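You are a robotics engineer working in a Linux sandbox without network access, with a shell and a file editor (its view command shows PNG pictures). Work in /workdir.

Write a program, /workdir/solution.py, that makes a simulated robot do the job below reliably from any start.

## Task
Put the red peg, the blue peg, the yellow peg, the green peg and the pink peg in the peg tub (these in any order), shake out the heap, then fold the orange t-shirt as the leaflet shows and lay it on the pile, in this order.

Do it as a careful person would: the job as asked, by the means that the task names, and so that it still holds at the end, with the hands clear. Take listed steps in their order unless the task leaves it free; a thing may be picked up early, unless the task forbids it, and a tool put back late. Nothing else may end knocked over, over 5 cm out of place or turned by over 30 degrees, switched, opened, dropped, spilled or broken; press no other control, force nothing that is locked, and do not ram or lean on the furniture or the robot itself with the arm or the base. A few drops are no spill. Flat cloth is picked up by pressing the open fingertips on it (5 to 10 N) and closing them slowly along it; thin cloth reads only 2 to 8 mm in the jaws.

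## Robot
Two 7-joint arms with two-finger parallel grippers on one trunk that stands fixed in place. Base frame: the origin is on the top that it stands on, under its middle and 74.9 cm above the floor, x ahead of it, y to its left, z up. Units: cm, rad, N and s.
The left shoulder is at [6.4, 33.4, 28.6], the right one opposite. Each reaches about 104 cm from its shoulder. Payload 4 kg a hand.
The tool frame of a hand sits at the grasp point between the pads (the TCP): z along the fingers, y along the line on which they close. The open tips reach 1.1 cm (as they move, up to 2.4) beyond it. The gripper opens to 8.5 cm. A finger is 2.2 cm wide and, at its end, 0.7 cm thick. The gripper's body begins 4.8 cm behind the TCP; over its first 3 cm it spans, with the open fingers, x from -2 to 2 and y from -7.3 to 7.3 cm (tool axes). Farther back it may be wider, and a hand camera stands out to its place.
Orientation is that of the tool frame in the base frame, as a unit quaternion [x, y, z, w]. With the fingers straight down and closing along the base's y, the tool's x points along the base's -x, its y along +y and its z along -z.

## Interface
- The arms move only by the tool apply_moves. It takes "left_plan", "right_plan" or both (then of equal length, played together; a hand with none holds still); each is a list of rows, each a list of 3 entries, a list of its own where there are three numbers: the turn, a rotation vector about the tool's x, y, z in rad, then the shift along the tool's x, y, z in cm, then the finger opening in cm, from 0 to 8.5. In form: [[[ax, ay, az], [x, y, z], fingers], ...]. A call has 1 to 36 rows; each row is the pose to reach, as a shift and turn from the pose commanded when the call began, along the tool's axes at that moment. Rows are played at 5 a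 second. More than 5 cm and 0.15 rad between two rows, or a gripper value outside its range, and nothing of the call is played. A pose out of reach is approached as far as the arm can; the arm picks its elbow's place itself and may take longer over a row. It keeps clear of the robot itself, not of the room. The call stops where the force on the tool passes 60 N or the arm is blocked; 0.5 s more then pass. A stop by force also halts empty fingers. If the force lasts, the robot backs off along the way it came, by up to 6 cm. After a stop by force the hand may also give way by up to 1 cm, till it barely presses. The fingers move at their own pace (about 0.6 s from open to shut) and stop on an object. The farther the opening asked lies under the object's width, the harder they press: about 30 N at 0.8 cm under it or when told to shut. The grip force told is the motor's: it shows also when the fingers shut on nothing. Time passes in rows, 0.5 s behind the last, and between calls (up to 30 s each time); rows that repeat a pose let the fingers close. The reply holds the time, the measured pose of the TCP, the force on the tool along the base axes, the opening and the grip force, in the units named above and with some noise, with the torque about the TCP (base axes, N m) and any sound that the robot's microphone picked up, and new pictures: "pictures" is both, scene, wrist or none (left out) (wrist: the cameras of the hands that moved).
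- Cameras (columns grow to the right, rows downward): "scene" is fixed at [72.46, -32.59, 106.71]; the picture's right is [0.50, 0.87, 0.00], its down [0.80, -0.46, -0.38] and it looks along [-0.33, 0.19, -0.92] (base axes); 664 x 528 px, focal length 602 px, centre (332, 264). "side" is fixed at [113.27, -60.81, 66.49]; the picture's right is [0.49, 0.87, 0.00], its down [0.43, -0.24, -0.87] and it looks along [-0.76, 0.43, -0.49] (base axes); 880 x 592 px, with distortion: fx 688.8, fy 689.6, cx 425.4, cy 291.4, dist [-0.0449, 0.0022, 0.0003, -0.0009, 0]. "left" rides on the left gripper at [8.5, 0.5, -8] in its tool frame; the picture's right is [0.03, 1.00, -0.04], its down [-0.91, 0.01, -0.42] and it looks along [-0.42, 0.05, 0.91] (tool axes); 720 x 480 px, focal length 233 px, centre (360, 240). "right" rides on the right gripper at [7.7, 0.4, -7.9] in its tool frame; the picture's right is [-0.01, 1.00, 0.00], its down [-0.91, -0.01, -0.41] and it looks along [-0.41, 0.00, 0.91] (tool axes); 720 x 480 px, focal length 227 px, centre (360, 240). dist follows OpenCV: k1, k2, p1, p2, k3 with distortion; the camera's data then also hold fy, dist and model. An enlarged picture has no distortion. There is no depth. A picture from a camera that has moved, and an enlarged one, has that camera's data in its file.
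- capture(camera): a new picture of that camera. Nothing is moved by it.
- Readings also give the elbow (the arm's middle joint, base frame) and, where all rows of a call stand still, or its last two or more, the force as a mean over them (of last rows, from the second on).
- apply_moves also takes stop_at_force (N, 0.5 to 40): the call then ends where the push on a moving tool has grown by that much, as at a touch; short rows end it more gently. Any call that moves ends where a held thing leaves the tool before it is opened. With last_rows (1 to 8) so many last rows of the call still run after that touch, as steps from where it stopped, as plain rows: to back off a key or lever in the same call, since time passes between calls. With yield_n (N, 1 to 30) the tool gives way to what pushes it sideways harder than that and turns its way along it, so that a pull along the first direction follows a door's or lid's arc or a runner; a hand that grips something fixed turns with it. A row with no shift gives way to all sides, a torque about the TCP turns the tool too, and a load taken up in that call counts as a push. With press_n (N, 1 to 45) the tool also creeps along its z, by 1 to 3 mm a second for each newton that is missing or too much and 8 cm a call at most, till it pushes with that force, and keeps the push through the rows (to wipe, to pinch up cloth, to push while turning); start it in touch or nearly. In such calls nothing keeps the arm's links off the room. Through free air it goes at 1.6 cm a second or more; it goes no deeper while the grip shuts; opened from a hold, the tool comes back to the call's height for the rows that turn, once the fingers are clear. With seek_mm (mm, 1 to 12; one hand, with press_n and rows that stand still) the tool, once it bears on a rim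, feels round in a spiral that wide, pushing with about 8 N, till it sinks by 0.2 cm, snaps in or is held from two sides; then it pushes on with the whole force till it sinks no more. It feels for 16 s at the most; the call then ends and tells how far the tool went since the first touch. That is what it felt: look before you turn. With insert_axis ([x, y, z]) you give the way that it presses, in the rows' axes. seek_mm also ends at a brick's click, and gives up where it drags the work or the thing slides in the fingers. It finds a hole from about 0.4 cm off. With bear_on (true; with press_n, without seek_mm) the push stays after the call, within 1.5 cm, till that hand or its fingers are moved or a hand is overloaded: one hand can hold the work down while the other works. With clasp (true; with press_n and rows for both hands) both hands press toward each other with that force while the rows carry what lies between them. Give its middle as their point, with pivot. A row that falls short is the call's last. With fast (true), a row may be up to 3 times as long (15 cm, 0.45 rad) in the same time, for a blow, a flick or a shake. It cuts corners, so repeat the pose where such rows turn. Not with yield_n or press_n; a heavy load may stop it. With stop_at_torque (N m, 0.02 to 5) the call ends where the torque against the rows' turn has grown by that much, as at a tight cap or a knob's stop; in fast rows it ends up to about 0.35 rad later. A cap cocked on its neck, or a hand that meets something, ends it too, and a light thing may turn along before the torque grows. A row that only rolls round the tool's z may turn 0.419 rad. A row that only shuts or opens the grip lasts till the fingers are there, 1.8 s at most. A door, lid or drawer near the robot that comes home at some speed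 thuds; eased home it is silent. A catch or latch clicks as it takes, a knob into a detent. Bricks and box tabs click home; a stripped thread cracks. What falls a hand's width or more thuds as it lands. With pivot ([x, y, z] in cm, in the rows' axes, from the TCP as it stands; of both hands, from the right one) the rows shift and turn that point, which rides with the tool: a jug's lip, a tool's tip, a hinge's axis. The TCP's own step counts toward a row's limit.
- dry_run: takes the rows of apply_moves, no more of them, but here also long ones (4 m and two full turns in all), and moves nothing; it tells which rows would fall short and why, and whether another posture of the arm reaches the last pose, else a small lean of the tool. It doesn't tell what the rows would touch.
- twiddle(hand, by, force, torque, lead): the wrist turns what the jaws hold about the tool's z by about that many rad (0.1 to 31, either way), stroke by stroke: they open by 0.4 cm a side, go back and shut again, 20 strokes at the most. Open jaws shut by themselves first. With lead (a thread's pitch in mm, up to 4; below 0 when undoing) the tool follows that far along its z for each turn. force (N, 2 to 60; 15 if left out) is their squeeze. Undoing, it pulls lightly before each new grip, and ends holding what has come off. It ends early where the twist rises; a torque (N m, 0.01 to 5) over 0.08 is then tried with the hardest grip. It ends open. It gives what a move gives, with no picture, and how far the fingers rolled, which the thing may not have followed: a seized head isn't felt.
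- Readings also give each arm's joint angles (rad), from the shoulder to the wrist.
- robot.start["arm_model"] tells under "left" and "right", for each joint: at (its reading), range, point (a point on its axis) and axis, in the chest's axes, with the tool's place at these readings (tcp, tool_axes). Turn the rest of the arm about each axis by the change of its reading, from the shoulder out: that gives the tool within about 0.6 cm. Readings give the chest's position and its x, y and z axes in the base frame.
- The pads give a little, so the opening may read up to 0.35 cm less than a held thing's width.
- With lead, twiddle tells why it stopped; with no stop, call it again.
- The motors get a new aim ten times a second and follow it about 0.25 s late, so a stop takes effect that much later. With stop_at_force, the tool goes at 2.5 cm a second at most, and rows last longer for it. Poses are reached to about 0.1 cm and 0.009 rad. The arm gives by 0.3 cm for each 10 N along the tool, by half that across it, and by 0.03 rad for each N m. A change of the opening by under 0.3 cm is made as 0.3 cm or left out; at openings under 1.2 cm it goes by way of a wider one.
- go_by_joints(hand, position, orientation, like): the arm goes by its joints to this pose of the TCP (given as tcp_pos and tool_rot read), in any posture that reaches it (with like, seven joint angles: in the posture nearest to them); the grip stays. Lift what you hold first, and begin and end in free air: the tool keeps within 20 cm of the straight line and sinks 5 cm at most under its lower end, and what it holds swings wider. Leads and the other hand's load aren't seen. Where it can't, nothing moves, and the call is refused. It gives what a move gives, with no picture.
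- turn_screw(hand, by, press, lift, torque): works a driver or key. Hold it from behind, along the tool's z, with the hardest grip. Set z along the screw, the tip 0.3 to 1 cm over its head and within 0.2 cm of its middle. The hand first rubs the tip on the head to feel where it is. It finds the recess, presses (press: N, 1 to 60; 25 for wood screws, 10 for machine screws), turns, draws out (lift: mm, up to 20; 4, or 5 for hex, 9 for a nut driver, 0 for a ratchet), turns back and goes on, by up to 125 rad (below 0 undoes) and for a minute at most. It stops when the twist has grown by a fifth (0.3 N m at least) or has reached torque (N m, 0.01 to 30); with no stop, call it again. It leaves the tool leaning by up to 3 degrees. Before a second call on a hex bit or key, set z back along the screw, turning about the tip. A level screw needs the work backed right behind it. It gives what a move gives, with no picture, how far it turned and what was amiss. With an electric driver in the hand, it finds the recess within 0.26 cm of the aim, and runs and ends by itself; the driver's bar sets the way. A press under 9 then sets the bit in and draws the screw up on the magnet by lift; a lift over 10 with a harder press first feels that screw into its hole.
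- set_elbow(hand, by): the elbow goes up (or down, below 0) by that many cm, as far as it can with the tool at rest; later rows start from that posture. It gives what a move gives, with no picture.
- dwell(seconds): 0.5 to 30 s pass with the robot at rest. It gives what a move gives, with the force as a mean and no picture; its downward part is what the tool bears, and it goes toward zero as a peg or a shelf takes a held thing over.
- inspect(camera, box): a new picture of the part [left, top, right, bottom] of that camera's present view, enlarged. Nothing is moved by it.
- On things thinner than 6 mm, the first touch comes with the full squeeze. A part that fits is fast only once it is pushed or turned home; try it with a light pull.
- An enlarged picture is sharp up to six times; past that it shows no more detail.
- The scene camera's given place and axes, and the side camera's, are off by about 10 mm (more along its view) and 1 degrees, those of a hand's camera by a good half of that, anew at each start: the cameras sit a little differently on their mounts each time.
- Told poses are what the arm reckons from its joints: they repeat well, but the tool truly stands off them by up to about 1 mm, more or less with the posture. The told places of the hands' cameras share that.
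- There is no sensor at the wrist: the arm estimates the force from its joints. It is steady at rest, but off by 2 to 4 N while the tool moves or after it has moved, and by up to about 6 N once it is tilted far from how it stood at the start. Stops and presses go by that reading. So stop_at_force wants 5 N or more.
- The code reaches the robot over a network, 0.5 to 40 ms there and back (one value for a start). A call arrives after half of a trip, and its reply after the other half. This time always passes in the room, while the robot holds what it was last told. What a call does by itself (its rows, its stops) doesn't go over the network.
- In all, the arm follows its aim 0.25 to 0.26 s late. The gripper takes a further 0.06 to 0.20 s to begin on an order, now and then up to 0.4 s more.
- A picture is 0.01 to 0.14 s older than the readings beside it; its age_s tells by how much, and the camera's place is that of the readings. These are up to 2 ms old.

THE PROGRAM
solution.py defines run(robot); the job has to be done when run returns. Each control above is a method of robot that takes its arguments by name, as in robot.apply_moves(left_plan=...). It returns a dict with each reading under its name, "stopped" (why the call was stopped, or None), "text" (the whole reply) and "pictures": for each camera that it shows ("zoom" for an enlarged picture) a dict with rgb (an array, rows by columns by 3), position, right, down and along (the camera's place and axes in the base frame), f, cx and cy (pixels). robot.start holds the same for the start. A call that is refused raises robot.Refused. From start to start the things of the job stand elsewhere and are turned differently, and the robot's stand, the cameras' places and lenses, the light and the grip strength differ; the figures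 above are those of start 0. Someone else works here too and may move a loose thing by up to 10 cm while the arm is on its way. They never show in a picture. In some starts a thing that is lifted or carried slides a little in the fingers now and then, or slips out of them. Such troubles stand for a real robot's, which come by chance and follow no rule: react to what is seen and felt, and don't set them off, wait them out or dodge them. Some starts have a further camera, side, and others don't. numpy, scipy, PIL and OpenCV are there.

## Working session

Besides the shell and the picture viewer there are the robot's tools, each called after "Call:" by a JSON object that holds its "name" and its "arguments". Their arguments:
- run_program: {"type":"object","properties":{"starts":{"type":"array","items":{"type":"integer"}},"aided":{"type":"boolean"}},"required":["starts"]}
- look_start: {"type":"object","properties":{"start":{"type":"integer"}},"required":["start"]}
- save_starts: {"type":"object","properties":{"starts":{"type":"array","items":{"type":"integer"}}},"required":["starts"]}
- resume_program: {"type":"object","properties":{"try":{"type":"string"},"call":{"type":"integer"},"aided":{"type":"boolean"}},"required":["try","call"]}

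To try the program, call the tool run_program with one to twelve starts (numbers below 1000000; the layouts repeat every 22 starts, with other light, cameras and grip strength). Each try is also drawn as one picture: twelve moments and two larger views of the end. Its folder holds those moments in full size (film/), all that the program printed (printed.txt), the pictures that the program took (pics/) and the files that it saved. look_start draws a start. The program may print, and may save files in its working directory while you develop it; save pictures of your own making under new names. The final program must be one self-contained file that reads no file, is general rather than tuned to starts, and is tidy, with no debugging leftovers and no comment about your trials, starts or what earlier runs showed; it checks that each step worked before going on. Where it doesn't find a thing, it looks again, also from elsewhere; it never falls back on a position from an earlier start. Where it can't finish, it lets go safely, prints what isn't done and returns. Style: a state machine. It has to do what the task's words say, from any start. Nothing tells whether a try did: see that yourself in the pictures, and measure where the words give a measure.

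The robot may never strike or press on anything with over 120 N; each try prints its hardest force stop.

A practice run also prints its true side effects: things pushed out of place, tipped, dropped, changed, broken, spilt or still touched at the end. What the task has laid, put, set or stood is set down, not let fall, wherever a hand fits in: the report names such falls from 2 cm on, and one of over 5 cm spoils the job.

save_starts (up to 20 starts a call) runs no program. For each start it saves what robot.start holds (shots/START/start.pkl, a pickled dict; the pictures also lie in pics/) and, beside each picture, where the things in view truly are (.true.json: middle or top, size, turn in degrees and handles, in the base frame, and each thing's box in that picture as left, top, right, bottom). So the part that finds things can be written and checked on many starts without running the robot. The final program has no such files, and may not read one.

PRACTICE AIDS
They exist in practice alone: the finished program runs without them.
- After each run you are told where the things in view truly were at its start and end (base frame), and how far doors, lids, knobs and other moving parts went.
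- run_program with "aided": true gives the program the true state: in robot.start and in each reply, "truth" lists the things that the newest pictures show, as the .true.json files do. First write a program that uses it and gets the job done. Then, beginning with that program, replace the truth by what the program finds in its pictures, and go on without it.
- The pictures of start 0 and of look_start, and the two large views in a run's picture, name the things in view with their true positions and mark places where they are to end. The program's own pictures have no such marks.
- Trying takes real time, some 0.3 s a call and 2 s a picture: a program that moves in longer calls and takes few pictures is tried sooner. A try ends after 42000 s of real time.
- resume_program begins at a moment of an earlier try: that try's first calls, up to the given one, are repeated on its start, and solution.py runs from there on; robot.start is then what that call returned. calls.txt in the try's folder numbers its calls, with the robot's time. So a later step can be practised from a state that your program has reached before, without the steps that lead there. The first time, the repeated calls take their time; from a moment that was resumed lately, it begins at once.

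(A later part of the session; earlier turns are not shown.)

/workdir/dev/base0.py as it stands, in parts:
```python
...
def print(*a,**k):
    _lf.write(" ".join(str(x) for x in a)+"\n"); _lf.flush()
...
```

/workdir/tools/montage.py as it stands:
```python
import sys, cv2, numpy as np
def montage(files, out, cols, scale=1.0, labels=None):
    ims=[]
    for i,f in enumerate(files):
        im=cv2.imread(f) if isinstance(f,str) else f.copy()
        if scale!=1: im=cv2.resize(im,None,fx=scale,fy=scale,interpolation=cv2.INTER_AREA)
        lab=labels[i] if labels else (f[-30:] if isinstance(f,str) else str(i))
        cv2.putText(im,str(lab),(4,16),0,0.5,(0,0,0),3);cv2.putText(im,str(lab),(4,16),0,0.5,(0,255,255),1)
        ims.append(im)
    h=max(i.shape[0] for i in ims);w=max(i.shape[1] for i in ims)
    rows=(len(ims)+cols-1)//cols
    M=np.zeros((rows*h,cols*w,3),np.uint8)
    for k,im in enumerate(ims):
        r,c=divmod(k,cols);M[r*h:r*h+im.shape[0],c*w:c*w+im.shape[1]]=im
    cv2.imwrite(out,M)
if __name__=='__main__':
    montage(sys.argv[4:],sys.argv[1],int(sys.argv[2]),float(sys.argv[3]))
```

View /workdir/view/a.png

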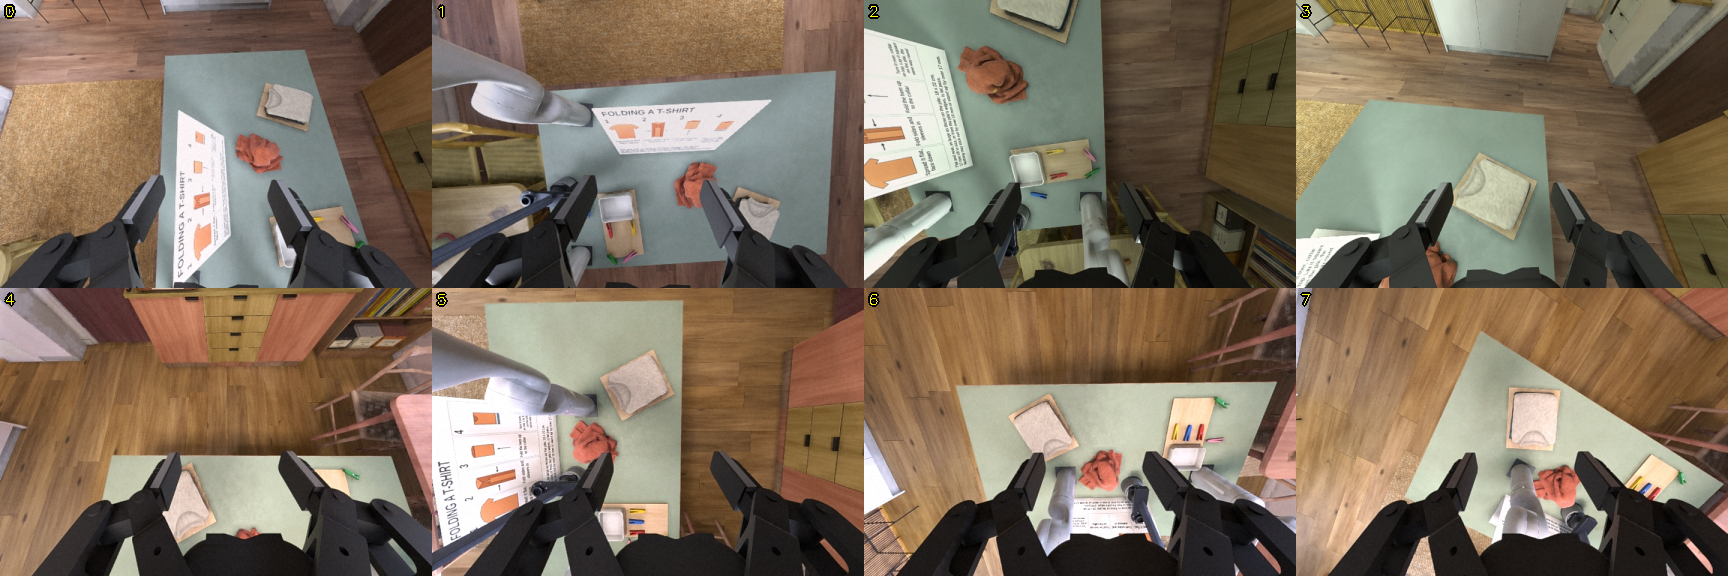

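```bash
cd /workdir; ls; ls dev tools; cat dev/base0.py; cat tools/cam.py; cat tools/ov.py; cat /tmp/k.py
```

```text
dev
pics
runs
shots
solution.py
start0
tools
view
dev:
base0.py
e1.py
e10.py
e11.py
e12.py
e13.py
e14.py
e15.py
e16.py
e17.py
e18.py
e2.py
e3.py
e4.py
e5.py
e6.py
e7.py
e8.py
e8b.py
e9.py

tools:
cam.py
last.py
lb.py
lg.py
montage.py
ov.py
import time, math, json
import numpy as np, cv2
from scipy.spatial.transform import Rotation as Rot, Slerp

_lf=open("log.txt","a")
def print(*a,**k):
    _lf.write(" ".join(str(x) for x in a)+"\n"); _lf.flush()
def unit(v):
    v=np.asarray(v,float); return v/np.linalg.norm(v)
def frame(z, y):
    z=unit(z); y=np.asarray(y,float); y=unit(y-z*(y@z)); return np.column_stack([np.cross(y,z),y,z])
def down(yaw=0.0, tilt=0.0, toward=0.0):
    """fingers down; yaw turns about base z; tilt leans the fingertips toward heading `toward`"""
    R=Rot.from_euler('z',yaw).as_matrix()@np.diag([-1.,1,-1])
    ax=np.array([math.sin(toward),-math.cos(toward),0])
    return Rot.from_rotvec(ax*tilt).as_matrix()@R
D=math.radians
class Bot:
    def __init__(s,robot):
        s.r=robot; s.last=robot.start; s.grip={h:min(8.5,robot.start[h+'_opening']) for h in('left','right')}
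        for h in s.grip:
            if robot.start[h+'_grasp_force']>5: s.grip[h]=0
        s.t0=time.time()
    def pose(s,h):
        return np.array(s.last[h+'_tcp_pos']),Rot.from_quat(s.last[h+'_tool_rot']).as_matrix()
    def note(s,rep,tag=''):
        if 'left_tcp_pos' in rep: s.last=rep
        L=s.last
        print(f"[{time.time()-s.t0:6.1f}] t={L['t']} {tag} stop={rep.get('stopped')} L={L['left_tcp_pos']} o={L['left_opening']} F={L['left_wrist_force']} R={L['right_tcp_pos']} o={L['right_opening']} F={L['right_wrist_force']}",flush=True)
        print('      qL',L['left_joint angles'],L['left_elbow'],'qR',L['right_joint angles'],L['right_elbow'])
        extra=[l for l in rep['text'].split('\n') if not l.startswith(('t:','left_','right_','chest'))]
        if extra: print('      TXT',' / '.join(extra)[:600])
        if 'truth' in rep:
            tr=rep['truth']; tr=tr['things'] if isinstance(tr,dict) else tr
            for x in tr:
                if 'orange' in x['name']: print('      ',{k:v for k,v in x.items() if k not in('name','box','corners')})
        return rep
    def play(s,paths,tag='',**kw):
        n=len(next(iter(paths.values())))
        for a in range(0,n,36):
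            plans={}
            for h,path in paths.items():
                p0,R0=s.pose(h)
                plans[h+'_plan']=[[Rot.from_matrix(R0.T@R).as_rotvec().tolist(),(R0.T@(np.asarray(p)-p0)).tolist(),float(g)] for p,R,g in path[a:a+36]]
                s.grip[h]=path[a:a+36][-1][2]
            k=dict(kw)
            if a+36<n: k['pictures']='none'
            k.setdefault('pictures','none')
            rep=s.note(s.r.apply_moves(**plans,**k),tag)
            if rep['stopped']: break
        return rep
    def via(s,ways,step=4.0,turn=0.13,tag='',hold=0,**kw):
        """ways: {hand:[(p,R,g)...]} equal counts"""
        cur={h:(*s.pose(h),s.grip[h]) for h in ways}; paths={h:[] for h in ways}
        for i in range(len(next(iter(ways.values())))):
            nxt={}; n=1
            for h in ways:
                w=ways[h][i]
                p=cur[h][0] if w[0] is None else np.asarray(w[0],float); R=cur[h][1] if w[1] is None else w[1]; g=cur[h][2] if w[2] is None else w[2]
                nxt[h]=(p,R,g)
                n=max(n,math.ceil(np.linalg.norm(p-cur[h][0])/step),math.ceil(Rot.from_matrix(cur[h][1].T@R).magnitude()/turn))
                if len(w)>3: n=max(n,w[3])
            for h in ways:
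                rv=Rot.from_matrix(cur[h][1].T@nxt[h][1]).as_rotvec()
                for k in range(1,n+1):
                    f=k/n
                    paths[h].append((cur[h][0]+f*(nxt[h][0]-cur[h][0]),cur[h][1]@Rot.from_rotvec(rv*f).as_matrix(),cur[h][2]+f*(nxt[h][2]-cur[h][2])))
            cur=nxt
        for h in ways: paths[h]+=[paths[h][-1]]*hold
        return s.play(paths,tag=tag,**kw)
    def go(s,h,p=None,R=None,g=None,n=1,**kw):
        return s.via({h:[(p,R,g,n)]},**kw)
    def cap(s,*cams):
        out={}
        for c in cams:
            rep=s.r.capture(camera=c); out.update(rep['pictures'])
        s.note(rep,'cap')
        return out
    def truth(s,rep,name):
        tr=rep['truth']; tr=tr['things'] if isinstance(tr,dict) else tr
        return next((x for x in tr if x['name']==name),None)

def tool(heading, tilt=0.0, toward=None):
    """camera side faces `heading`; fingertips lean by tilt toward `toward` (default heading)"""
    toward=heading if toward is None else toward
    R=Rot.from_euler('z',heading).as_matrix()@np.diag([1.,-1,-1])
    return Rot.from_rotvec(np.array([math.sin(toward),-math.cos(toward),0])*tilt).as_matrix()@R
BASE={'left':np.array([6.,33.]),'right':np.array([6.,-33.])}
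def azim(h,p): d=np.asarray(p[:2])-BASE[h]; return math.atan2(d[1],d[0])
def joints_to(b,h,p,R):
    az=azim(h,p); like=[-az if h=='left' else az,0.4,0,1.5,0,1.2,0]
    rep=b.r.go_by_joints(hand=h,position=[float(x) for x in p],orientation=Rot.from_matrix(R).as_quat().tolist(),like=like)
    b.note(rep,'joints'); print(rep[h+'_joint angles']); return rep

def ext(w): return math.sqrt(5.715**2-(w/2-0.55)**2)-3.27
def near(a,ref,period=math.pi): return ref+(a-ref+period/2)%period-period/2
FAST=dict(step=9,turn=0.3,fast=True)

def pinch(b,spec,table,w=4.5,above=7,lay=0.3,pics='wrist',depth=0.15):
    """spec {hand:(xy,R)}"""
    def z(R,w): return table+ext(w)*abs(R[2,2])+(w/2+0.35)*abs(R[2,1])+1.0*abs(R[2,0])
    b.via({h:[([*g,above],R,w)] for h,(g,R) in spec.items()},tag='above',**FAST)
    b.via({h:[([*g,z(R,w)+lay-depth],R,w,3)] for h,(g,R) in spec.items()},hold=1,tag='press',pictures=pics)
    b.play({h:[(np.array([*g,z(R,0)-depth]),R,0)] for h,(g,R) in spec.items()},tag='pinch',pictures=pics)
def release(b,hands,w=4.5):
    b.play({h:[(*b.pose(h),w)] for h in hands},tag='open')
def zoom(b,cam,box):
    return b.r.inspect(camera=cam,box=box)['pictures']['zoom']
def held(b,h): return b.last[h+'_opening']>0.08
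def seq(b,ws,**k): return b.via({h:[x[h] for x in ws] for h in ws[0]},**k)
def yaw(a,R): return Rot.from_euler('z',a).as_matrix()@R
def lean(a,toward,R): return Rot.from_rotvec(np.array([math.sin(toward),-math.cos(toward),0])*a).as_matrix()@R
def look(b,h,c,z=36,hd=0.0):
    """put the camera of hand h above c"""
    u=np.array([math.cos(hd),math.sin(hd)]); p=np.asarray(c,float)-u*17
    b.go(h,[*p,z],tool(hd,D(25)),8.5,**FAST); return b.cap(h)
def arcs(b,spec,table,n=6,top=0.75,end=0.9):
    """spec {hand:(xy_target,R_target)}"""
    paths={}
    for h,(g,R1) in spec.items():
        p0,R0=b.pose(h); d=np.array(g)-p0[:2]; L=np.linalg.norm(d); rv=Rot.from_matrix(R0.T@R1).as_rotvec()
        paths[h]=[]
        for k in range(1,n+1):
            a=math.pi*k/n; f=(1-math.cos(a))/2*0.6+0.4*k/n
            paths[h].append((np.array([*(p0[:2]+d*f),p0[2]*(1-f)+f*(table+2.4+end)+top*L/2*math.sin(a)]),R0@Rot.from_rotvec(rv*f).as_matrix(),0))
    b.play(paths,tag='arc')
def up(b,hands,dz=9,w=3.5):
    release(b,hands,w); b.via({h:[(b.pose(h)[0]+[0,0,dz],None,None)] for h in hands})
def epinch(b,spec,table,w=3.6,above=6,depth=0.15):
    """spec {hand:(xy,R,inward)}: inner finger stays"""
    def z(R,w): return table+ext(w)*abs(R[2,2])+(w/2+0.35)*abs(R[2,1])+1.0*abs(R[2,0])
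    b.via({h:[([*g,table+above+2],R,w)] for h,(g,R,n) in spec.items()},tag='above',**FAST)
    b.via({h:[([*g,z(R,w)+0.3-depth],R,w,3)] for h,(g,R,n) in spec.items()},hold=1,tag='press')
    b.play({h:[(np.array([*(np.array(g)+np.array(n)*w*0.3),z(R,0)-depth]),R,0)] for h,(g,R,n) in spec.items()},tag='pinch')
import numpy as np, cv2, json, pickle
def project(p, P):
    P=np.asarray(P,float); d=P-np.asarray(p['position'])
    z=d@np.asarray(p['along']); x=d@np.asarray(p['right'])/z; y=d@np.asarray(p['down'])/z
    if 'dist' in p and p['dist'] is not None:
        k1,k2,p1,p2,k3=p['dist']; r2=x*x+y*y; g=1+k1*r2+k2*r2*r2+k3*r2**3
        x,y=x*g+2*p1*x*y+p2*(r2+2*x*x), y*g+p1*(r2+2*y*y)+2*p2*x*y
    u=p['cx']+p['f']*x; v=p['cy']+p.get('fy',p['f'])*y
    u=np.where(z>1,u,-1e4); v=np.where(z>1,v,-1e4)
    return np.stack([u,v],-1)
def ortho(p,x0,x1,y0,y1,s,z=0):
    # rows: x decreasing downward ; cols: y decreasing to right  (seen from robot)
    xs=x1-(np.arange(int((x1-x0)*s))+.5)/s; ys=y1-(np.arange(int((y1-y0)*s))+.5)/s
    X,Y=np.meshgrid(xs,ys,indexing='ij')
    uv=project(p,np.stack([X,Y,np.full_like(X,z)],-1)).astype(np.float32)
    im=cv2.remap(p['rgb'],uv[...,0]-.5,uv[...,1]-.5,cv2.INTER_LINEAR)
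    return im
def loadpic(f):
    p=json.load(open(f[:-4]+'.json')); p={k:(np.array(v) if isinstance(v,list) else v) for k,v in p.items()}
    p['rgb']=cv2.imread(f)[...,::-1].copy(); return p
import sys; sys.path.insert(0,'/workdir/tools')
from cam import *
from montage import montage
def grid(im,x0,x1,y0,y1,s):
    im=im[...,::-1].copy()
    for x in range(int(np.ceil(x0/10))*10,int(x1)+1,10):
        r=int((x1-x)*s); cv2.line(im,(0,r),(12,r),(0,0,0),1); cv2.putText(im,str(x),(12,r+4),0,.4,(0,0,0),1)
        for y in range(int(np.ceil(y0/10))*10,int(y1)+1,10): cv2.drawMarker(im,(int((y1-y)*s),r),(255,0,0),0,7,1)
    for y in range(int(np.ceil(y0/10))*10,int(y1)+1,10):
        c=int((y1-y)*s); cv2.putText(im,str(y),(c-10,im.shape[0]-4),0,.4,(0,0,0),1)
    return im
if __name__=='__main__':
    x0,x1,y0,y1,s,z=map(float,sys.argv[2].split(','))
    ims=[grid(ortho(loadpic(f),x0,x1,y0,y1,s,z),x0,x1,y0,y1,s) for f in sys.argv[3:]]
    montage(ims,sys.argv[1],min(len(ims),int(1500//ims[0].shape[1])),1,[f[-22:] for f in sys.argv[3:]])
import pickle,numpy as np,math,sys,time
exec(open('dev/base0.py').read().replace('_lf=open("log.txt","a")','_lf=sys.stdout'))
s=pickle.load(open('shots/0/start.pkl','rb')); m=s['arm_model']['right']
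at=np.array(m['at']);pt=np.array(m['point'])+[0,0,28.58];ax=np.array(m['axis']);ax/=np.linalg.norm(ax,axis=1)[:,None];tcp=np.array(m['tcp'])+[0,0,28.58];TA=np.array(m['tool_axes']).T
def fk(q):
    R=np.eye(3);t=np.zeros(3);P=[];A=[]
    Rs=Rot.from_rotvec(ax*(q-at)[:,None]).as_matrix()
    for i in range(7):
        P.append(R@pt[i]+t);A.append(R@ax[i]); t=t+R@(pt[i]-Rs[i]@pt[i]); R=R@Rs[i]
    return R@tcp+t,R@TA,np.array(P),np.array(A)
def go(q,p,R,W,step=4,turn=.13):
    p0,R0,_,_=fk(q); rv=Rot.from_matrix(R0.T@R).as_rotvec(); n=max(math.ceil(np.linalg.norm(p-p0)/step),math.ceil(np.linalg.norm(rv)/turn),1)
    for k in range(1,n+1):
        pk=p0+(p-p0)*k/n;Rk=R0@Rot.from_rotvec(rv*k/n).as_matrix()
        for it in range(3):
            c,C,P,A=fk(q); e=np.r_[(pk-c)/100,Rot.from_matrix(Rk@C.T).as_rotvec()*.3]
            J=np.vstack([np.cross(A,c-P).T/100,A.T*.3])
            q=q+W*(J.T@np.linalg.solve((J*W)@J.T+1e-5*np.eye(6),e))
    return q
data=[([60,-10,20],tool(D(20)),[0.382,0.74,-0.045,1.112,0.033,1.286,-0.066]),([40,-40,20],tool(D(-80)),[0.152,0.232,0.435,1.99,-0.12,0.944,-1.049]),([48,-10,72],tool(D(30),D(70)),[0.986,-0.257,0.309,1.382,0.257,0.792,-0.159]),
([60,-10,20],tool(D(20)),[0.651,0.768,0.525,1.127,-0.368,1.333,0.18]),([40,-40,20],tool(D(-80)),[0.667,0.363,1.141,2.004,-0.386,1.025,-0.738]),([48,-10,72],tool(D(30),D(70)),[1.655,-0.377,0.592,1.396,0.78,0.944,-0.51]),([60,-10,20],tool(D(20)),[3.06,-0.956,2.032,1.133,0.829,1.482,-0.52])]
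q=np.array([0.264, 0.374, -0.028, 1.417, 0.01, 1.356, -0.01]); t=time.time()
for p,R,qq in data:
    r=go(q,np.array(p,float),R,np.ones(7)); print(r.round(2),qq,(fk(np.array(qq))[0]-p).round(2),fk(np.array(qq))[2][3].round(1)); q=np.array(qq)
print(time.time()-t)
print(fk(np.zeros(7))[2].round(2),fk(np.zeros(7))[3].round(3),fk(np.zeros(7))[:2])
```

```bash
cd /workdir; for i in 6 7 9 10 11 12 13 14 15 16 17 18; do echo "#### e$i"; cat dev/e$i.py; done; cat tools/last.py tools/lb.py tools/montage.py
```

```text
#### e6
def run(robot):
    b=Bot(robot); table=-0.6
    RL=tool(D(-35),D(17)); RR=tool(D(30),0)
    b.via({'left':[([60,3,30],RL,None)],'right':[([66,-28,25],RR,None)]},**FAST)
    pinch(b,{'left':([73.2,-4.0],RL),'right':([73.2,-30.5],RR)},table)
    for h,g,R in(('left',[72.5,-4.5],RL),('right',[72.5,-30],RR)):
        if not held(b,h):
            b.go(h,b.pose(h)[0]+[0,0,4],None,4.5); pinch(b,{h:(g,R)},table,depth=.35)
    ym=-14
    def both(x,z,t,w): return {'left':([x,ym+w,z],lean(D(t),0,tool(D(-35),D(10))),None),'right':([x,ym-w,z],lean(D(t),0,tool(D(30),0)),None)}
    seq(b,[both(66,25,10,13),both(58,52,20,13)],tag='lift',**FAST)
    seq(b,[both(58,52,20,20)],step=1.2,stop_at_force=5,tag='stretch')
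    w=(b.pose('left')[0][1]-b.pose('right')[0][1])/2-0.5
    b.cap('side')
    ws=[both(58+dx,52+dz,20,w) for dx,dz in [(3,3),(0,0),(-3,-3),(0,0)]*3]
    seq(b,ws,step=4.9,tag='shake')
    b.cap('side')
    seq(b,[both(80,48,35,w),both(80,40,35,w),both(77,34,30,w),both(44,4,0,w),both(39,3,0,w)],tag='lay')
    release(b,('left','right'))
    b.via({'left':[([38,ym+w,15],None,None),([35,20,45],tool(0),None)],'right':[([38,ym-w,15],None,None),([52,-13,38],tool(0,D(20)),None)]},**FAST)
    b.cap('side','right')
#### e7
def run(robot):
    b=Bot(robot); table=-0.6; h='right'
    R=tool(D(-90))
    b.go(h,[66,-15,15],R,4.5,**FAST)
    pinch(b,{h:([69.0,-15],R)},table,pics='none')
    b.via({h:[([71,-15,3],R,None),([77,-15,3],lean(D(10),0,R),None),([77.5,-15,2.2],None,None)]},step=2.5)
    release(b,[h],3)
    b.via({h:[([77,-15,10],None,None),([52,-16,12],tool(0),3)]},**FAST)
    b.cap('side')
    pinch(b,{h:([50.5,-16],tool(0))},table+0.4,w=3,pics='wrist')
    b.via({h:[([49,-16,6],None,None),([45,-16,8.5],None,None)]},step=2.5)
    b.cap('side')
    b.via({h:[([41,-16,6],None,None),([37.5,-16,3.5],None,None)]},step=2.5)
    release(b,[h],3)
    b.go(h,[38,-16,14])
    look(b,h,[57,-15]); b.cap('side')
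#### e9
def run(robot):
    b=Bot(robot); table=-0.6; b.grip={'left':0,'right':0}
    ym=-14
    def both(x,z,t,w): return {'left':([x,ym+w,z],lean(D(t),0,tool(D(-35),D(10))),None),'right':([x,ym-w,z],lean(D(t),0,tool(D(30),0)),None)}
    w=(b.pose('left')[0][1]-b.pose('right')[0][1])/2-0.8
    seq(b,[both(41,44,5,w),both(41,35,5,w),both(44,30,5,w),both(68,10,8,w),both(72,8,8,w)],tag='lay')
    b.cap('side')
    seq(b,[both(72.5,2.6,8,w)],step=2)
    b.cap('side')
    release(b,('left','right'))
    b.via({'left':[([70,ym+w,15],None,None),([35,20,45],tool(0),None)],'right':[([71,ym-w,15],None,None),([44,-13,38],tool(0,D(25)),8.5)]},**FAST)
    b.cap('side','right')
#### e10
def run(robot):
    b=Bot(robot); table=-0.6
    R=tool(0)
    b.via({'left':[([66,6,22],tool(0,D(5)),4)],'right':[([41,-1,15],R,4)]},**FAST)
    pinch(b,{'left':([72.3,5.5],tool(0,D(5))),'right':([41.0,0.5],R)},table,w=4,pics='none')
    arcs(b,{'left':([72.3,-15.1],tool(0,D(22),D(-30))),'right':([41,-10.1],R)},table,n=8)
    b.cap('side')
    up(b,('left','right'))
    b.via({'left':[([55,0,30],None,None),([35,20,45],tool(0),None)],'right':[([42,-13,30],None,None),([42,-13,36],tool(0,D(25)),8.5)]},**FAST)
    b.cap('right')
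    h='right'
    b.go(h,[70,-31,15],R,4,**FAST)
    pinch(b,{h:([72.3,-32.3],R)},table,w=4,pics='none')
    arcs(b,{h:([72.3,-14.9],R)},table,n=7,end=1.6)
    up(b,[h]); b.go(h,[45,-28,12],**FAST); b.cap('side')
    pinch(b,{h:([41.0,-27.6],R)},table,w=4,pics='none')
    arcs(b,{h:([41,-18.6],R)},table,n=5)
    up(b,[h]); look(b,h,[59,-14]); b.cap('side')
#### e11
def run(robot):
    b=Bot(robot); table=-0.6
    R=tool(0); h='right'
    b.go(h,[42,-26,12],R,3.6,**FAST)
    epinch(b,{h:([42.0,-26.0],R,[0,1])},table)
    arcs(b,{h:([41,-20.0],R)},table,n=4,top=.9)
    up(b,[h]); look(b,h,[59,-14])
    RL=tool(D(90)); RR=tool(D(-90))
    b.via({'left':[([40,-5,18],RL,3.6)],'right':[([40,-23,18],RR,3.6)]},**FAST)
    epinch(b,{'left':([39.9,-8.0],RL,[1,0]),'right':([39.9,-20.5],RR,[1,0])},table+0.1)
    arcs(b,{'left':([77,-8.0],lean(D(22),D(-10),RL)),'right':([77,-20.5],lean(D(18),D(-5),RR))},table,n=13,top=.8,end=1.6)
    b.cap('side')
    up(b,('left','right'))
    b.via({'left':[([55,5,30],None,None),([35,20,45],tool(0),None)],'right':[([60,-23,30],None,None),([52,-13,36],tool(0,D(25)),8.5)]},**FAST)
    b.cap('right'); zoom(b,'side',[380,300,620,480])
#### e12
def run(robot):
    b=Bot(robot); table=-0.6
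    h='right'; R=tool(D(-90))
    b.go(h,[58,-14.3,14],R,6,**FAST)
    epinch(b,{h:([60.8,-14.3],R,[0.5,0])},table+0.3,w=6)
    b.via({h:[([66,-14.3,10],R,0),([72,-14.3,20],R,0),([72,-14.3,30],R,0),([48,-14.3,30],R,0)]},hold=2)
    zoom(b,'side',[330,150,600,400]); zoom(b,'scene',[200,200,450,420])
    b.via({h:[([46,-14.3,21],R,0),([49,-14.3,16],R,0),([62,-14.3,5],R,0),([65,-14.3,3],R,0)]},step=3)
    up(b,[h],w=4.5)
    look(b,h,[55,-14],z=30); zoom(b,'side',[330,200,600,400])
#### e13
def run(robot):
    b=Bot(robot); table=-0.6
    h='right'; R=lean(D(9),D(14),tool(D(-90)))
    b.go(h,[76,-14.6,14],R,5,**FAST)
    epinch(b,{h:([79.3,-14.6],R,[-0.5,0])},table-0.2,w=5)
    R=tool(D(-90))
    b.via({h:[([74,-14.6,10],None,0),([66,-14.6,22],R,0),([66,-14.6,29],R,0),([69,-14.6,29],lean(D(10),0,R),0)]},hold=2)
    zoom(b,'side',[380,230,620,450]); b.cap('left')
    b.via({h:[([69,-14.6,21.5],lean(D(10),0,R),0),([64,-14.6,19],R,0),([48,-14.6,5.5],R,0),([45,-14.6,3.2],R,0)]},step=3)
    up(b,[h],w=4.5)
    look(b,h,[55,-14],z=30); zoom(b,'side',[400,280,600,430])
#### e14
def run(robot):
    b=Bot(robot); table=-0.6
    h='right'; R=tool(D(90),D(50))
    b.go(h,[60,-17,16],R,6,**FAST)
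    epinch(b,{h:([60.8,-13.8],R,[0.5,0])},table+0.2,w=6)
    zoom(b,'side',[400,280,620,450])
    R2=tool(D(22),D(52)); c=np.array([math.cos(D(112)),math.sin(D(112)),0]); P=np.array([93.5,-12.3,4.6]); Z=np.array([0,0,1.])
    b.via({h:[([65,-13.8,10],R,0),([74,-13.8,22],R,0),([75,-13.8,32],tool(D(80),D(52)),0),(P+c*14+Z*28,R2,0)]},hold=2)
    zoom(b,'side',[480,250,800,580]); zoom(b,'scene',[300,300,660,528])
    b.via({h:[(P+c*14+Z*23,R2,0),(P+c*9+Z*19.5,R2,0),(P-c*6+Z*6,R2,0),(P-c*9+Z*3.0,R2,0)]},step=2.5)
    up(b,[h],w=4.5)
    b.go(h,[80,-13,36],tool(D(15),D(35)),8.5); b.cap('right'); zoom(b,'side',[480,420,740,592])
#### e15
def run(robot):
    b=Bot(robot); table=-0.6
    RL=tool(D(-15),D(18)); RR=tool(D(5),D(6))
    b.via({'left':[([70,2,22],RL,5)],'right':[([72,-26,20],RR,5)]},**FAST)
    epinch(b,{'left':([76.3,-5.6],RL,[0,-0.5]),'right':([76.5,-23.0],RR,[0,0.5])},table+0.1,w=5)
    zoom(b,'side',[440,320,660,500])
    ym=-14.3; w=8.0
    def both(x,z,t): return {'left':([x,ym+w,z],lean(D(t),0,RL),0),'right':([x,ym-w,z],lean(D(t),0,RR),0)}
    seq(b,[both(72,9,0),both(63,20,-5),both(62,28,-5),both(70,28,10)],hold=2)
    zoom(b,'side',[400,230,660,470])
    seq(b,[both(70,20.5,5),both(65,17.5,0),both(51,5.5,-6),both(48,3.2,-6)],step=3)
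    up(b,['left','right'],w=4)
    b.via({'left':[([45,5,30],None,None),([35,20,45],tool(0),None)],'right':[([45,-23,25],None,None),([40,-14,30],tool(0,D(25)),8.5)]},**FAST)
    b.cap('right'); zoom(b,'side',[420,290,620,440])
#### e16
def run(robot):
    b=Bot(robot); table=-0.6
    RL=tool(D(90)); RR=tool(D(-90))
    b.via({'left':[([58,-2,22],RL,5)],'right':[([58,-24,20],RR,5)]},**FAST)
    epinch(b,{'left':([61.2,-7.6],RL,[0.5,0]),'right':([60.9,-20.8],RR,[0.5,0])},table+0.2,w=5.5)
    ym=-14.2; w=6.7
    def both(x,z,t): return {'left':([x,ym+w,z],lean(D(t),0,RL),0),'right':([x,ym-w,z],lean(D(t),0,RR),0)}
    seq(b,[both(65,9,5),both(72,20,20),both(73,28,30),both(45,28,0)],hold=2)
    zoom(b,'side',[360,200,600,420])
    seq(b,[both(45,23,0),both(50,19.5,0),both(65,5.5,5),both(68,3.0,8)],step=3)
    up(b,['left','right'],w=4)
    b.via({'left':[([55,5,30],None,None),([35,20,45],tool(0),None)],'right':[([55,-23,25],None,None),([42,-14,30],tool(0,D(25)),8.5)]},**FAST)
    b.cap('right'); zoom(b,'side',[420,290,620,440])
#### e17
def run(robot):
    import os,json
    sid=int(os.getcwd().split('start')[-1])
    b=Bot(robot)
    joints_to(b,'left',[55,5,42],tool(D(-25),D(35)))
    joints_to(b,'right',[70,-25,38],tool(D(10),D(40)))
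    rep=robot.capture(camera='right')
    for n in('pile board','folded cream t-shirt','folded blue t-shirt'): print('#',b.truth(rep,n))
    t=b.truth(rep,'pile board'); P=np.array(t['centre']); a=D(t['yaw']); sz=t['size']; table=P[2]-sz[2]/2
    l=np.array([math.cos(a),math.sin(a),0]); c=np.array([-l[1],l[0],0]); hl,hc=sz[0]/2,sz[1]/2
    Z=np.array([0,0,1.])
    def spot(h,gap,z,sh=np.zeros(3)):
        s=1 if h=='left' else -1
        p=P-l*(hl-3)+c*s*(hc+0.8+gap)+sh; p[2]=table
        az=azim(h,p); r=np.linalg.norm(p[:2]-BASE[h]); tl=D(50)
        R=tool(az,tl); 
        return (p+Z*z-R[:,2]*2.0,R,0)
    if sid in(3,13):
        H=('left','right')
        seq(b,[{h:spot(h,1.5,10) for h in H},{h:spot(h,1.5,1.4) for h in H}],hold=1,pictures='wrist')
        for g in(0.6,0.3,0,-0.3,-0.6):
            seq(b,[{h:spot(h,g,1.3) for h in H}],hold=2,tag=f'gap{g}'); print('#',b.last['left_mean force'],b.last['right_mean force'])
            if (np.array(b.last['left_mean force'])-np.array(b.last['right_mean force']))@c>24: break
        zoom(b,'side',[480,380,760,592])
        sh=np.array([-18,3,0])
        seq(b,[{h:spot(h,g,1.3,sh) for h in H}],step=1.5,hold=2,tag='pull'); rep=robot.capture(camera='side')
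        for n in('pile board','folded cream t-shirt','folded blue t-shirt'): print('#',b.truth(rep,n))
        seq(b,[{h:spot(h,g,1.3) for h in H}],step=1.5,hold=2,tag='push')
        seq(b,[{h:spot(h,1.5,1.3) for h in H},{h:spot(h,1.5,25) for h in H}],hold=1)
    else:
        h='right'; p=P-l*(hl-0.9); p[2]=table+sz[2]; R=tool(a,D(40))
        q=p-R[:,2]*2.4+R[:,0]*0.9
        b.via({h:[(q+Z*10,R,0),(q+Z*1,R,0)]},hold=1); b.go(h,q-Z*0.5,R,0,n=3,hold=2,pictures='wrist',tag='press')
        b.go(h,q-Z*0.5+[-15,0,0],step=1.5,tag='pull'); b.go(h,q+[-15,0,25])
    rep=robot.capture(camera='right')
    for n in('pile board','folded cream t-shirt','folded blue t-shirt'): print('#',b.truth(rep,n))
#### e18
def run(robot):
    import pickle
    b=Bot(robot); H=('left','right'); S={'left':1,'right':-1}
    b.via({h:[([*b.pose(h)[0][:2],max(42,b.pose(h)[0][2])],None,8.5)] for h in H},**FAST)
    order=sorted(H,key=lambda h:S[h]*b.pose(h)[0][1])
    for h in order: joints_to(b,h,[44,24*S[h],50],tool(0,D(42)))
    out=[]
    def snap(*c):
        for k in c:
            rep=robot.capture(camera=k); out.append((k,{a:v for a,v in rep.items() if a!='text'}))
    snap('scene','left','right')
    b.via({h:[([36,22*S[h],48],tool(D(90*S[h]),D(22)),8.5)] for h in H},**FAST)
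    snap('left','right')
    b.via({h:[([40,24*S[h],46],tool(0,D(10)),8.5)] for h in H},**FAST)
    snap('left','right')
    b.via({'right':[([78,-15,42],tool(D(10),D(50)),8.5)],'left':[([28,48,46],tool(D(30),D(15)),8.5)]},**FAST)
    snap('scene','left','right')
    pickle.dump(out,open('survey.pkl','wb'))
import sys,glob; sys.path.insert(0,'/workdir/tools')
from montage import montage
fs=sorted(glob.glob(f'/workdir/runs/{sys.argv[1]}/pics/*.png'))
fs=[f for f in fs if any(k in f.split('/')[-1] for k in sys.argv[2].split(','))][-int(sys.argv[3]):]
montage(fs,'/workdir/view/a.png',int(sys.argv[4]),float(sys.argv[5]),[f.split('/')[-1] for f in fs])
import sys,re
for l in open(sys.argv[1]):
    l=l.rstrip()
    if l.startswith('[') and 't=' in l and ' cap ' not in l: print(re.sub(r'stop=stopped.*? L=','STOP L=',l).replace('stop=None','').replace(', ',','))
    if 'TXT' in l:
        l=re.sub(r"(left|right) joints allow a turn about the tool's z of: \[.*?\]( / )?",'',l)
        if l.strip() not in('TXT','TXT taken') and 'stopped in' not in l: print(l[:300])
    if l.startswith('#'): print(l)
import sys, cv2, numpy as np
def montage(files, out, cols, scale=1.0, labels=None):
    ims=[]
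    for i,f in enumerate(files):
        im=cv2.imread(f) if isinstance(f,str) else f.copy()
        if scale!=1: im=cv2.resize(im,None,fx=scale,fy=scale,interpolation=cv2.INTER_AREA)
        lab=labels[i] if labels else (f[-30:] if isinstance(f,str) else str(i))
        cv2.putText(im,str(lab),(4,16),0,0.5,(0,0,0),3);cv2.putText(im,str(lab),(4,16),0,0.5,(0,255,255),1)
        ims.append(im)
    h=max(i.shape[0] for i in ims);w=max(i.shape[1] for i in ims)
    rows=(len(ims)+cols-1)//cols
    M=np.zeros((rows*h,cols*w,3),np.uint8)
    for k,im in enumerate(ims):
        r,c=divmod(k,cols);M[r*h:r*h+im.shape[0],c*w:c*w+im.shape[1]]=im
    cv2.imwrite(out,M)
if __name__=='__main__':
    montage(sys.argv[4:],sys.argv[1],int(sys.argv[2]),float(sys.argv[3]))
```

View /workdir/start0/pics/000_scene.png

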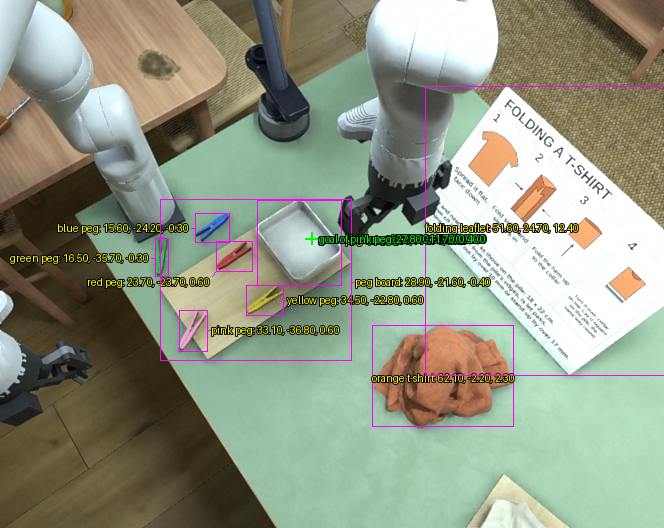

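```bash
cd /workdir; cat > /tmp/t.py <<'E'
import pickle
for s in (0,1,3,4,10,13,14,16,17,19,20,21):
    S=pickle.load(open(f'runs/023_start{s}/survey.pkl','rb'))
    T={}
    for c,r in S:
        tr=r['truth']; tr=tr['things'] if isinstance(tr,dict) else tr
        for x in tr: T[x['name']]=x
    print(s,{k.replace('folded ','').replace(' t-shirt',''):([round(a,1) for a in v['centre']],v['yaw']) for k,v in T.items() if 'peg' not in k or 'board' in k or 'tub' in k})
print(T['orange t-shirt']); print(T['folding leaflet']); print(T['red peg']); print(T['peg tub'])
E
python3 /tmp/t.py; ls shots/0 shots/0/pics; cat shots/0/pics/000_scene.true.json | head -c 1500
```

```text
shots/0:
pics
start.pkl

shots/0/pics:
000_left.json
000_left.png
000_left.true.json
000_right.json
000_right.png
000_right.true.json
000_scene.json
000_scene.png
000_scene.true.json
000_side.json
000_side.png
000_side.true.json
{"time_s": 0.0, "things": [{"name": "red peg", "centre": [23.7, -23.7, 0.6], "size": [7.4, 1.9, 1.2], "yaw": 100.0, "tilt": 0, "foot_top_z": [0.0, 1.2], "box": [216, 241, 252, 271]}, {"name": "peg tub inside", "top": [27.8, -11.7, 0.4], "size": [13.2, 10.2], "yaw": 6.0}, {"name": "blue peg", "centre": [15.6, -24.2, -0.3], "size": [7.4, 1.9, 1.2], "yaw": -77.0, "tilt": 0, "foot_top_z": [-0.9, 0.3], "box": [195, 213, 229, 242]}, {"name": "yellow peg", "centre": [34.5, -22.8, 0.6], "size": [7.4, 1.9, 1.2], "yaw": 97.0, "tilt": 0, "foot_top_z": [0.0, 1.2], "box": [246, 285, 283, 315]}, {"name": "green peg", "centre": [16.5, -35.7, -0.3], "size": [7.4, 1.9, 1.2], "yaw": 150.0, "tilt": 0, "foot_top_z": [-0.9, 0.3], "box": [155, 238, 168, 276]}, {"name": "pink peg", "centre": [33.1, -36.8, 0.6], "size": [7.4, 1.9, 1.2], "yaw": 125.0, "tilt": 0, "foot_top_z": [0.0, 1.2], "box": [179, 310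, 207, 351]}, {"name": "orange t-shirt", "centre": [62.1, -2.2, 2.3], "corners": [[60.8, 8.6, -0.7], [57.2, -13.4, -0.5], [62.9, -13.5, -0.5], [69.8, 8.0, 0.0]], "top_z": 10.2, "own_corners": [[66.6, -8.8, -0.7], [62.1, -3.0, -0.7], [68.0, 7.1, -0.8], [58.3, -10.8, -0.8]], "lies_open": 0.21, "neck": [59.8, 6.2, -0.4], "box": [372, 325, 513, 426]}, {"name": "peg tub", "centre": [27.8, -11.7, 1.8], "size": [14.0, 11.0, 3.6], "yaw": 6.0, "tilt": 0, "foot_top_z": [0.0, 3.6], "box": [257, 200, 341, 285]}, {"name": "folding leaflet", "centre": [51.6, 24.7, 12.4], "size": [42.0, 19.3, 26.5], "yaw": 7.0, "tilTraceback (most recent call last):
  File "/tmp/t.py", line 8, in <module>
    print(s,{k.replace('folded ','').replace(' t-shirt',''):([round(a,1) for a in v['centre']],v['yaw']) for k,v in T.items() if 'peg' not in k or 'board' in k or 'tub' in k})
                                                                                  ~^^^^^^^^^^
KeyError: 'centre'
```

```bash
cd /workdir; cat > tools/truth.py <<'E'
import pickle,json,glob
def things(r):
    tr=r['truth']; return tr['things'] if isinstance(tr,dict) else tr
def truth(s):
    T={}
    for f in glob.glob(f'/workdir/shots/{s}/pics/*.true.json'):
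        for x in json.load(open(f))['things']: T[x['name']]=x
    try:
        for c,r in pickle.load(open(f'/workdir/runs/023_start{s}/survey.pkl','rb')):
            for x in things(r): T[x['name']]=x
    except FileNotFoundError: pass
    return T
E
cat > /tmp/t.py <<'E'
import sys; sys.path.insert(0,'tools')
from truth import *
for s in range(22):
    T=truth(s)
    print(s,' '.join(f"{k.replace('folded ','').replace(' t-shirt','').replace('folding ','')}:{v['centre'][0]:.0f},{v['centre'][1]:.0f},{v.get('yaw',0):.0f}" for k,v in sorted(T.items()) if 'centre' in v and ('peg' not in k or 'board' in k or 'tub' in k) and 'blue' not in k))
T=truth(3)
for k in('pile board','folded cream t-shirt','folded blue t-shirt'): print(T.get(k))
print(list(T))
E
python3 /tmp/t.py
```

```text
0 cream:95,-11,21 leaflet:52,25,7 orange:62,-2,0 peg board:29,-22,6 peg tub:28,-12,6
1 cream:26,51,100 orange:5,16,0 peg board:27,-12,92 peg tub:17,-12,92
2 leaflet:42,28,6 orange:54,4,0 peg tub:26,-4,2
3 cream:94,-12,19 leaflet:59,23,0 orange:59,-1,0 peg tub:28,-13,5
4 cream:92,-24,-28 leaflet:66,23,3 orange:63,-2,0 peg tub:24,-9,-3
5 orange:57,0,0 peg board:28,-20,7 peg tub:27,-10,7
6 cream:85,-22,-19 leaflet:66,23,6 orange:59,-4,0 peg board:24,-21,2 peg tub:24,-11,2
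7 leaflet:62,21,3 orange:60,-5,0 peg tub:27,-14,0
8 leaflet:51,32,0 orange:64,9,0 peg board:28,-14,6 peg tub:27,-4,6
9 leaflet:48,28,2 orange:54,4,0 peg board:24,-20,1 peg tub:24,-10,1
10 cream:83,-11,-16 leaflet:44,28,5 orange:58,4,0 peg board:25,-16,10 peg tub:24,-6,10 pile board:84,-11,-17
11 leaflet:59,28,-3 orange:62,0,0 peg board:25,-19,3 peg tub:25,-9,3
12 leaflet:56,25,1 orange:58,-2,0 peg board:28,-22,5 peg tub:27,-12,5
13 cream:98,-13,7 leaflet:51,25,2 orange:54,-0,0 peg board:25,-18,-1 peg tub:25,-8,-1
14 cream:30,41,117 orange:10,16,0 peg board:27,-21,89
15 leaflet:52,27,11 orange:65,2,0 peg board:29,-21,5 peg tub:28,-11,5
16 leaflet:34,-5,-130 orange:14,14,0 peg board:35,51,-145 peg tub:41,43,-145
17 cream:38,46,101 orange:15,16,0 peg board:29,-17,86
18 leaflet:49,26,0 orange:58,0,0 peg board:26,-20,5 peg tub:25,-10,5
19 cream:30,47,101 orange:13,16,0 peg board:29,-18,89
20 cream:28,54,96 orange:31,20,0
21 leaflet:16,0,83 orange:38,-8,0 peg board:53,-39,84 peg tub:43,-38,84
None
{'name': 'folded cream t-shirt', 'centre': [93.9, -11.9, 3.4], 'size': [18.9, 22.9, 2.1], 'yaw': 19.0, 'tilt': 0, 'foot_top_z': [2.4, 4.5]}
{'name': 'folded blue t-shirt', 'centre': [94.1, -11.7, 1.3], 'size': [18.9, 22.9, 2.1], 'yaw': 17.0, 'tilt': 0, 'foot_top_z': [0.1, 2.6]}
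['red peg', 'peg tub inside', 'blue peg', 'yellow peg', 'green peg', 'pink peg', 'orange t-shirt', 'folding leaflet', 'peg tub', 'folded cream t-shirt', 'folded blue t-shirt']
```

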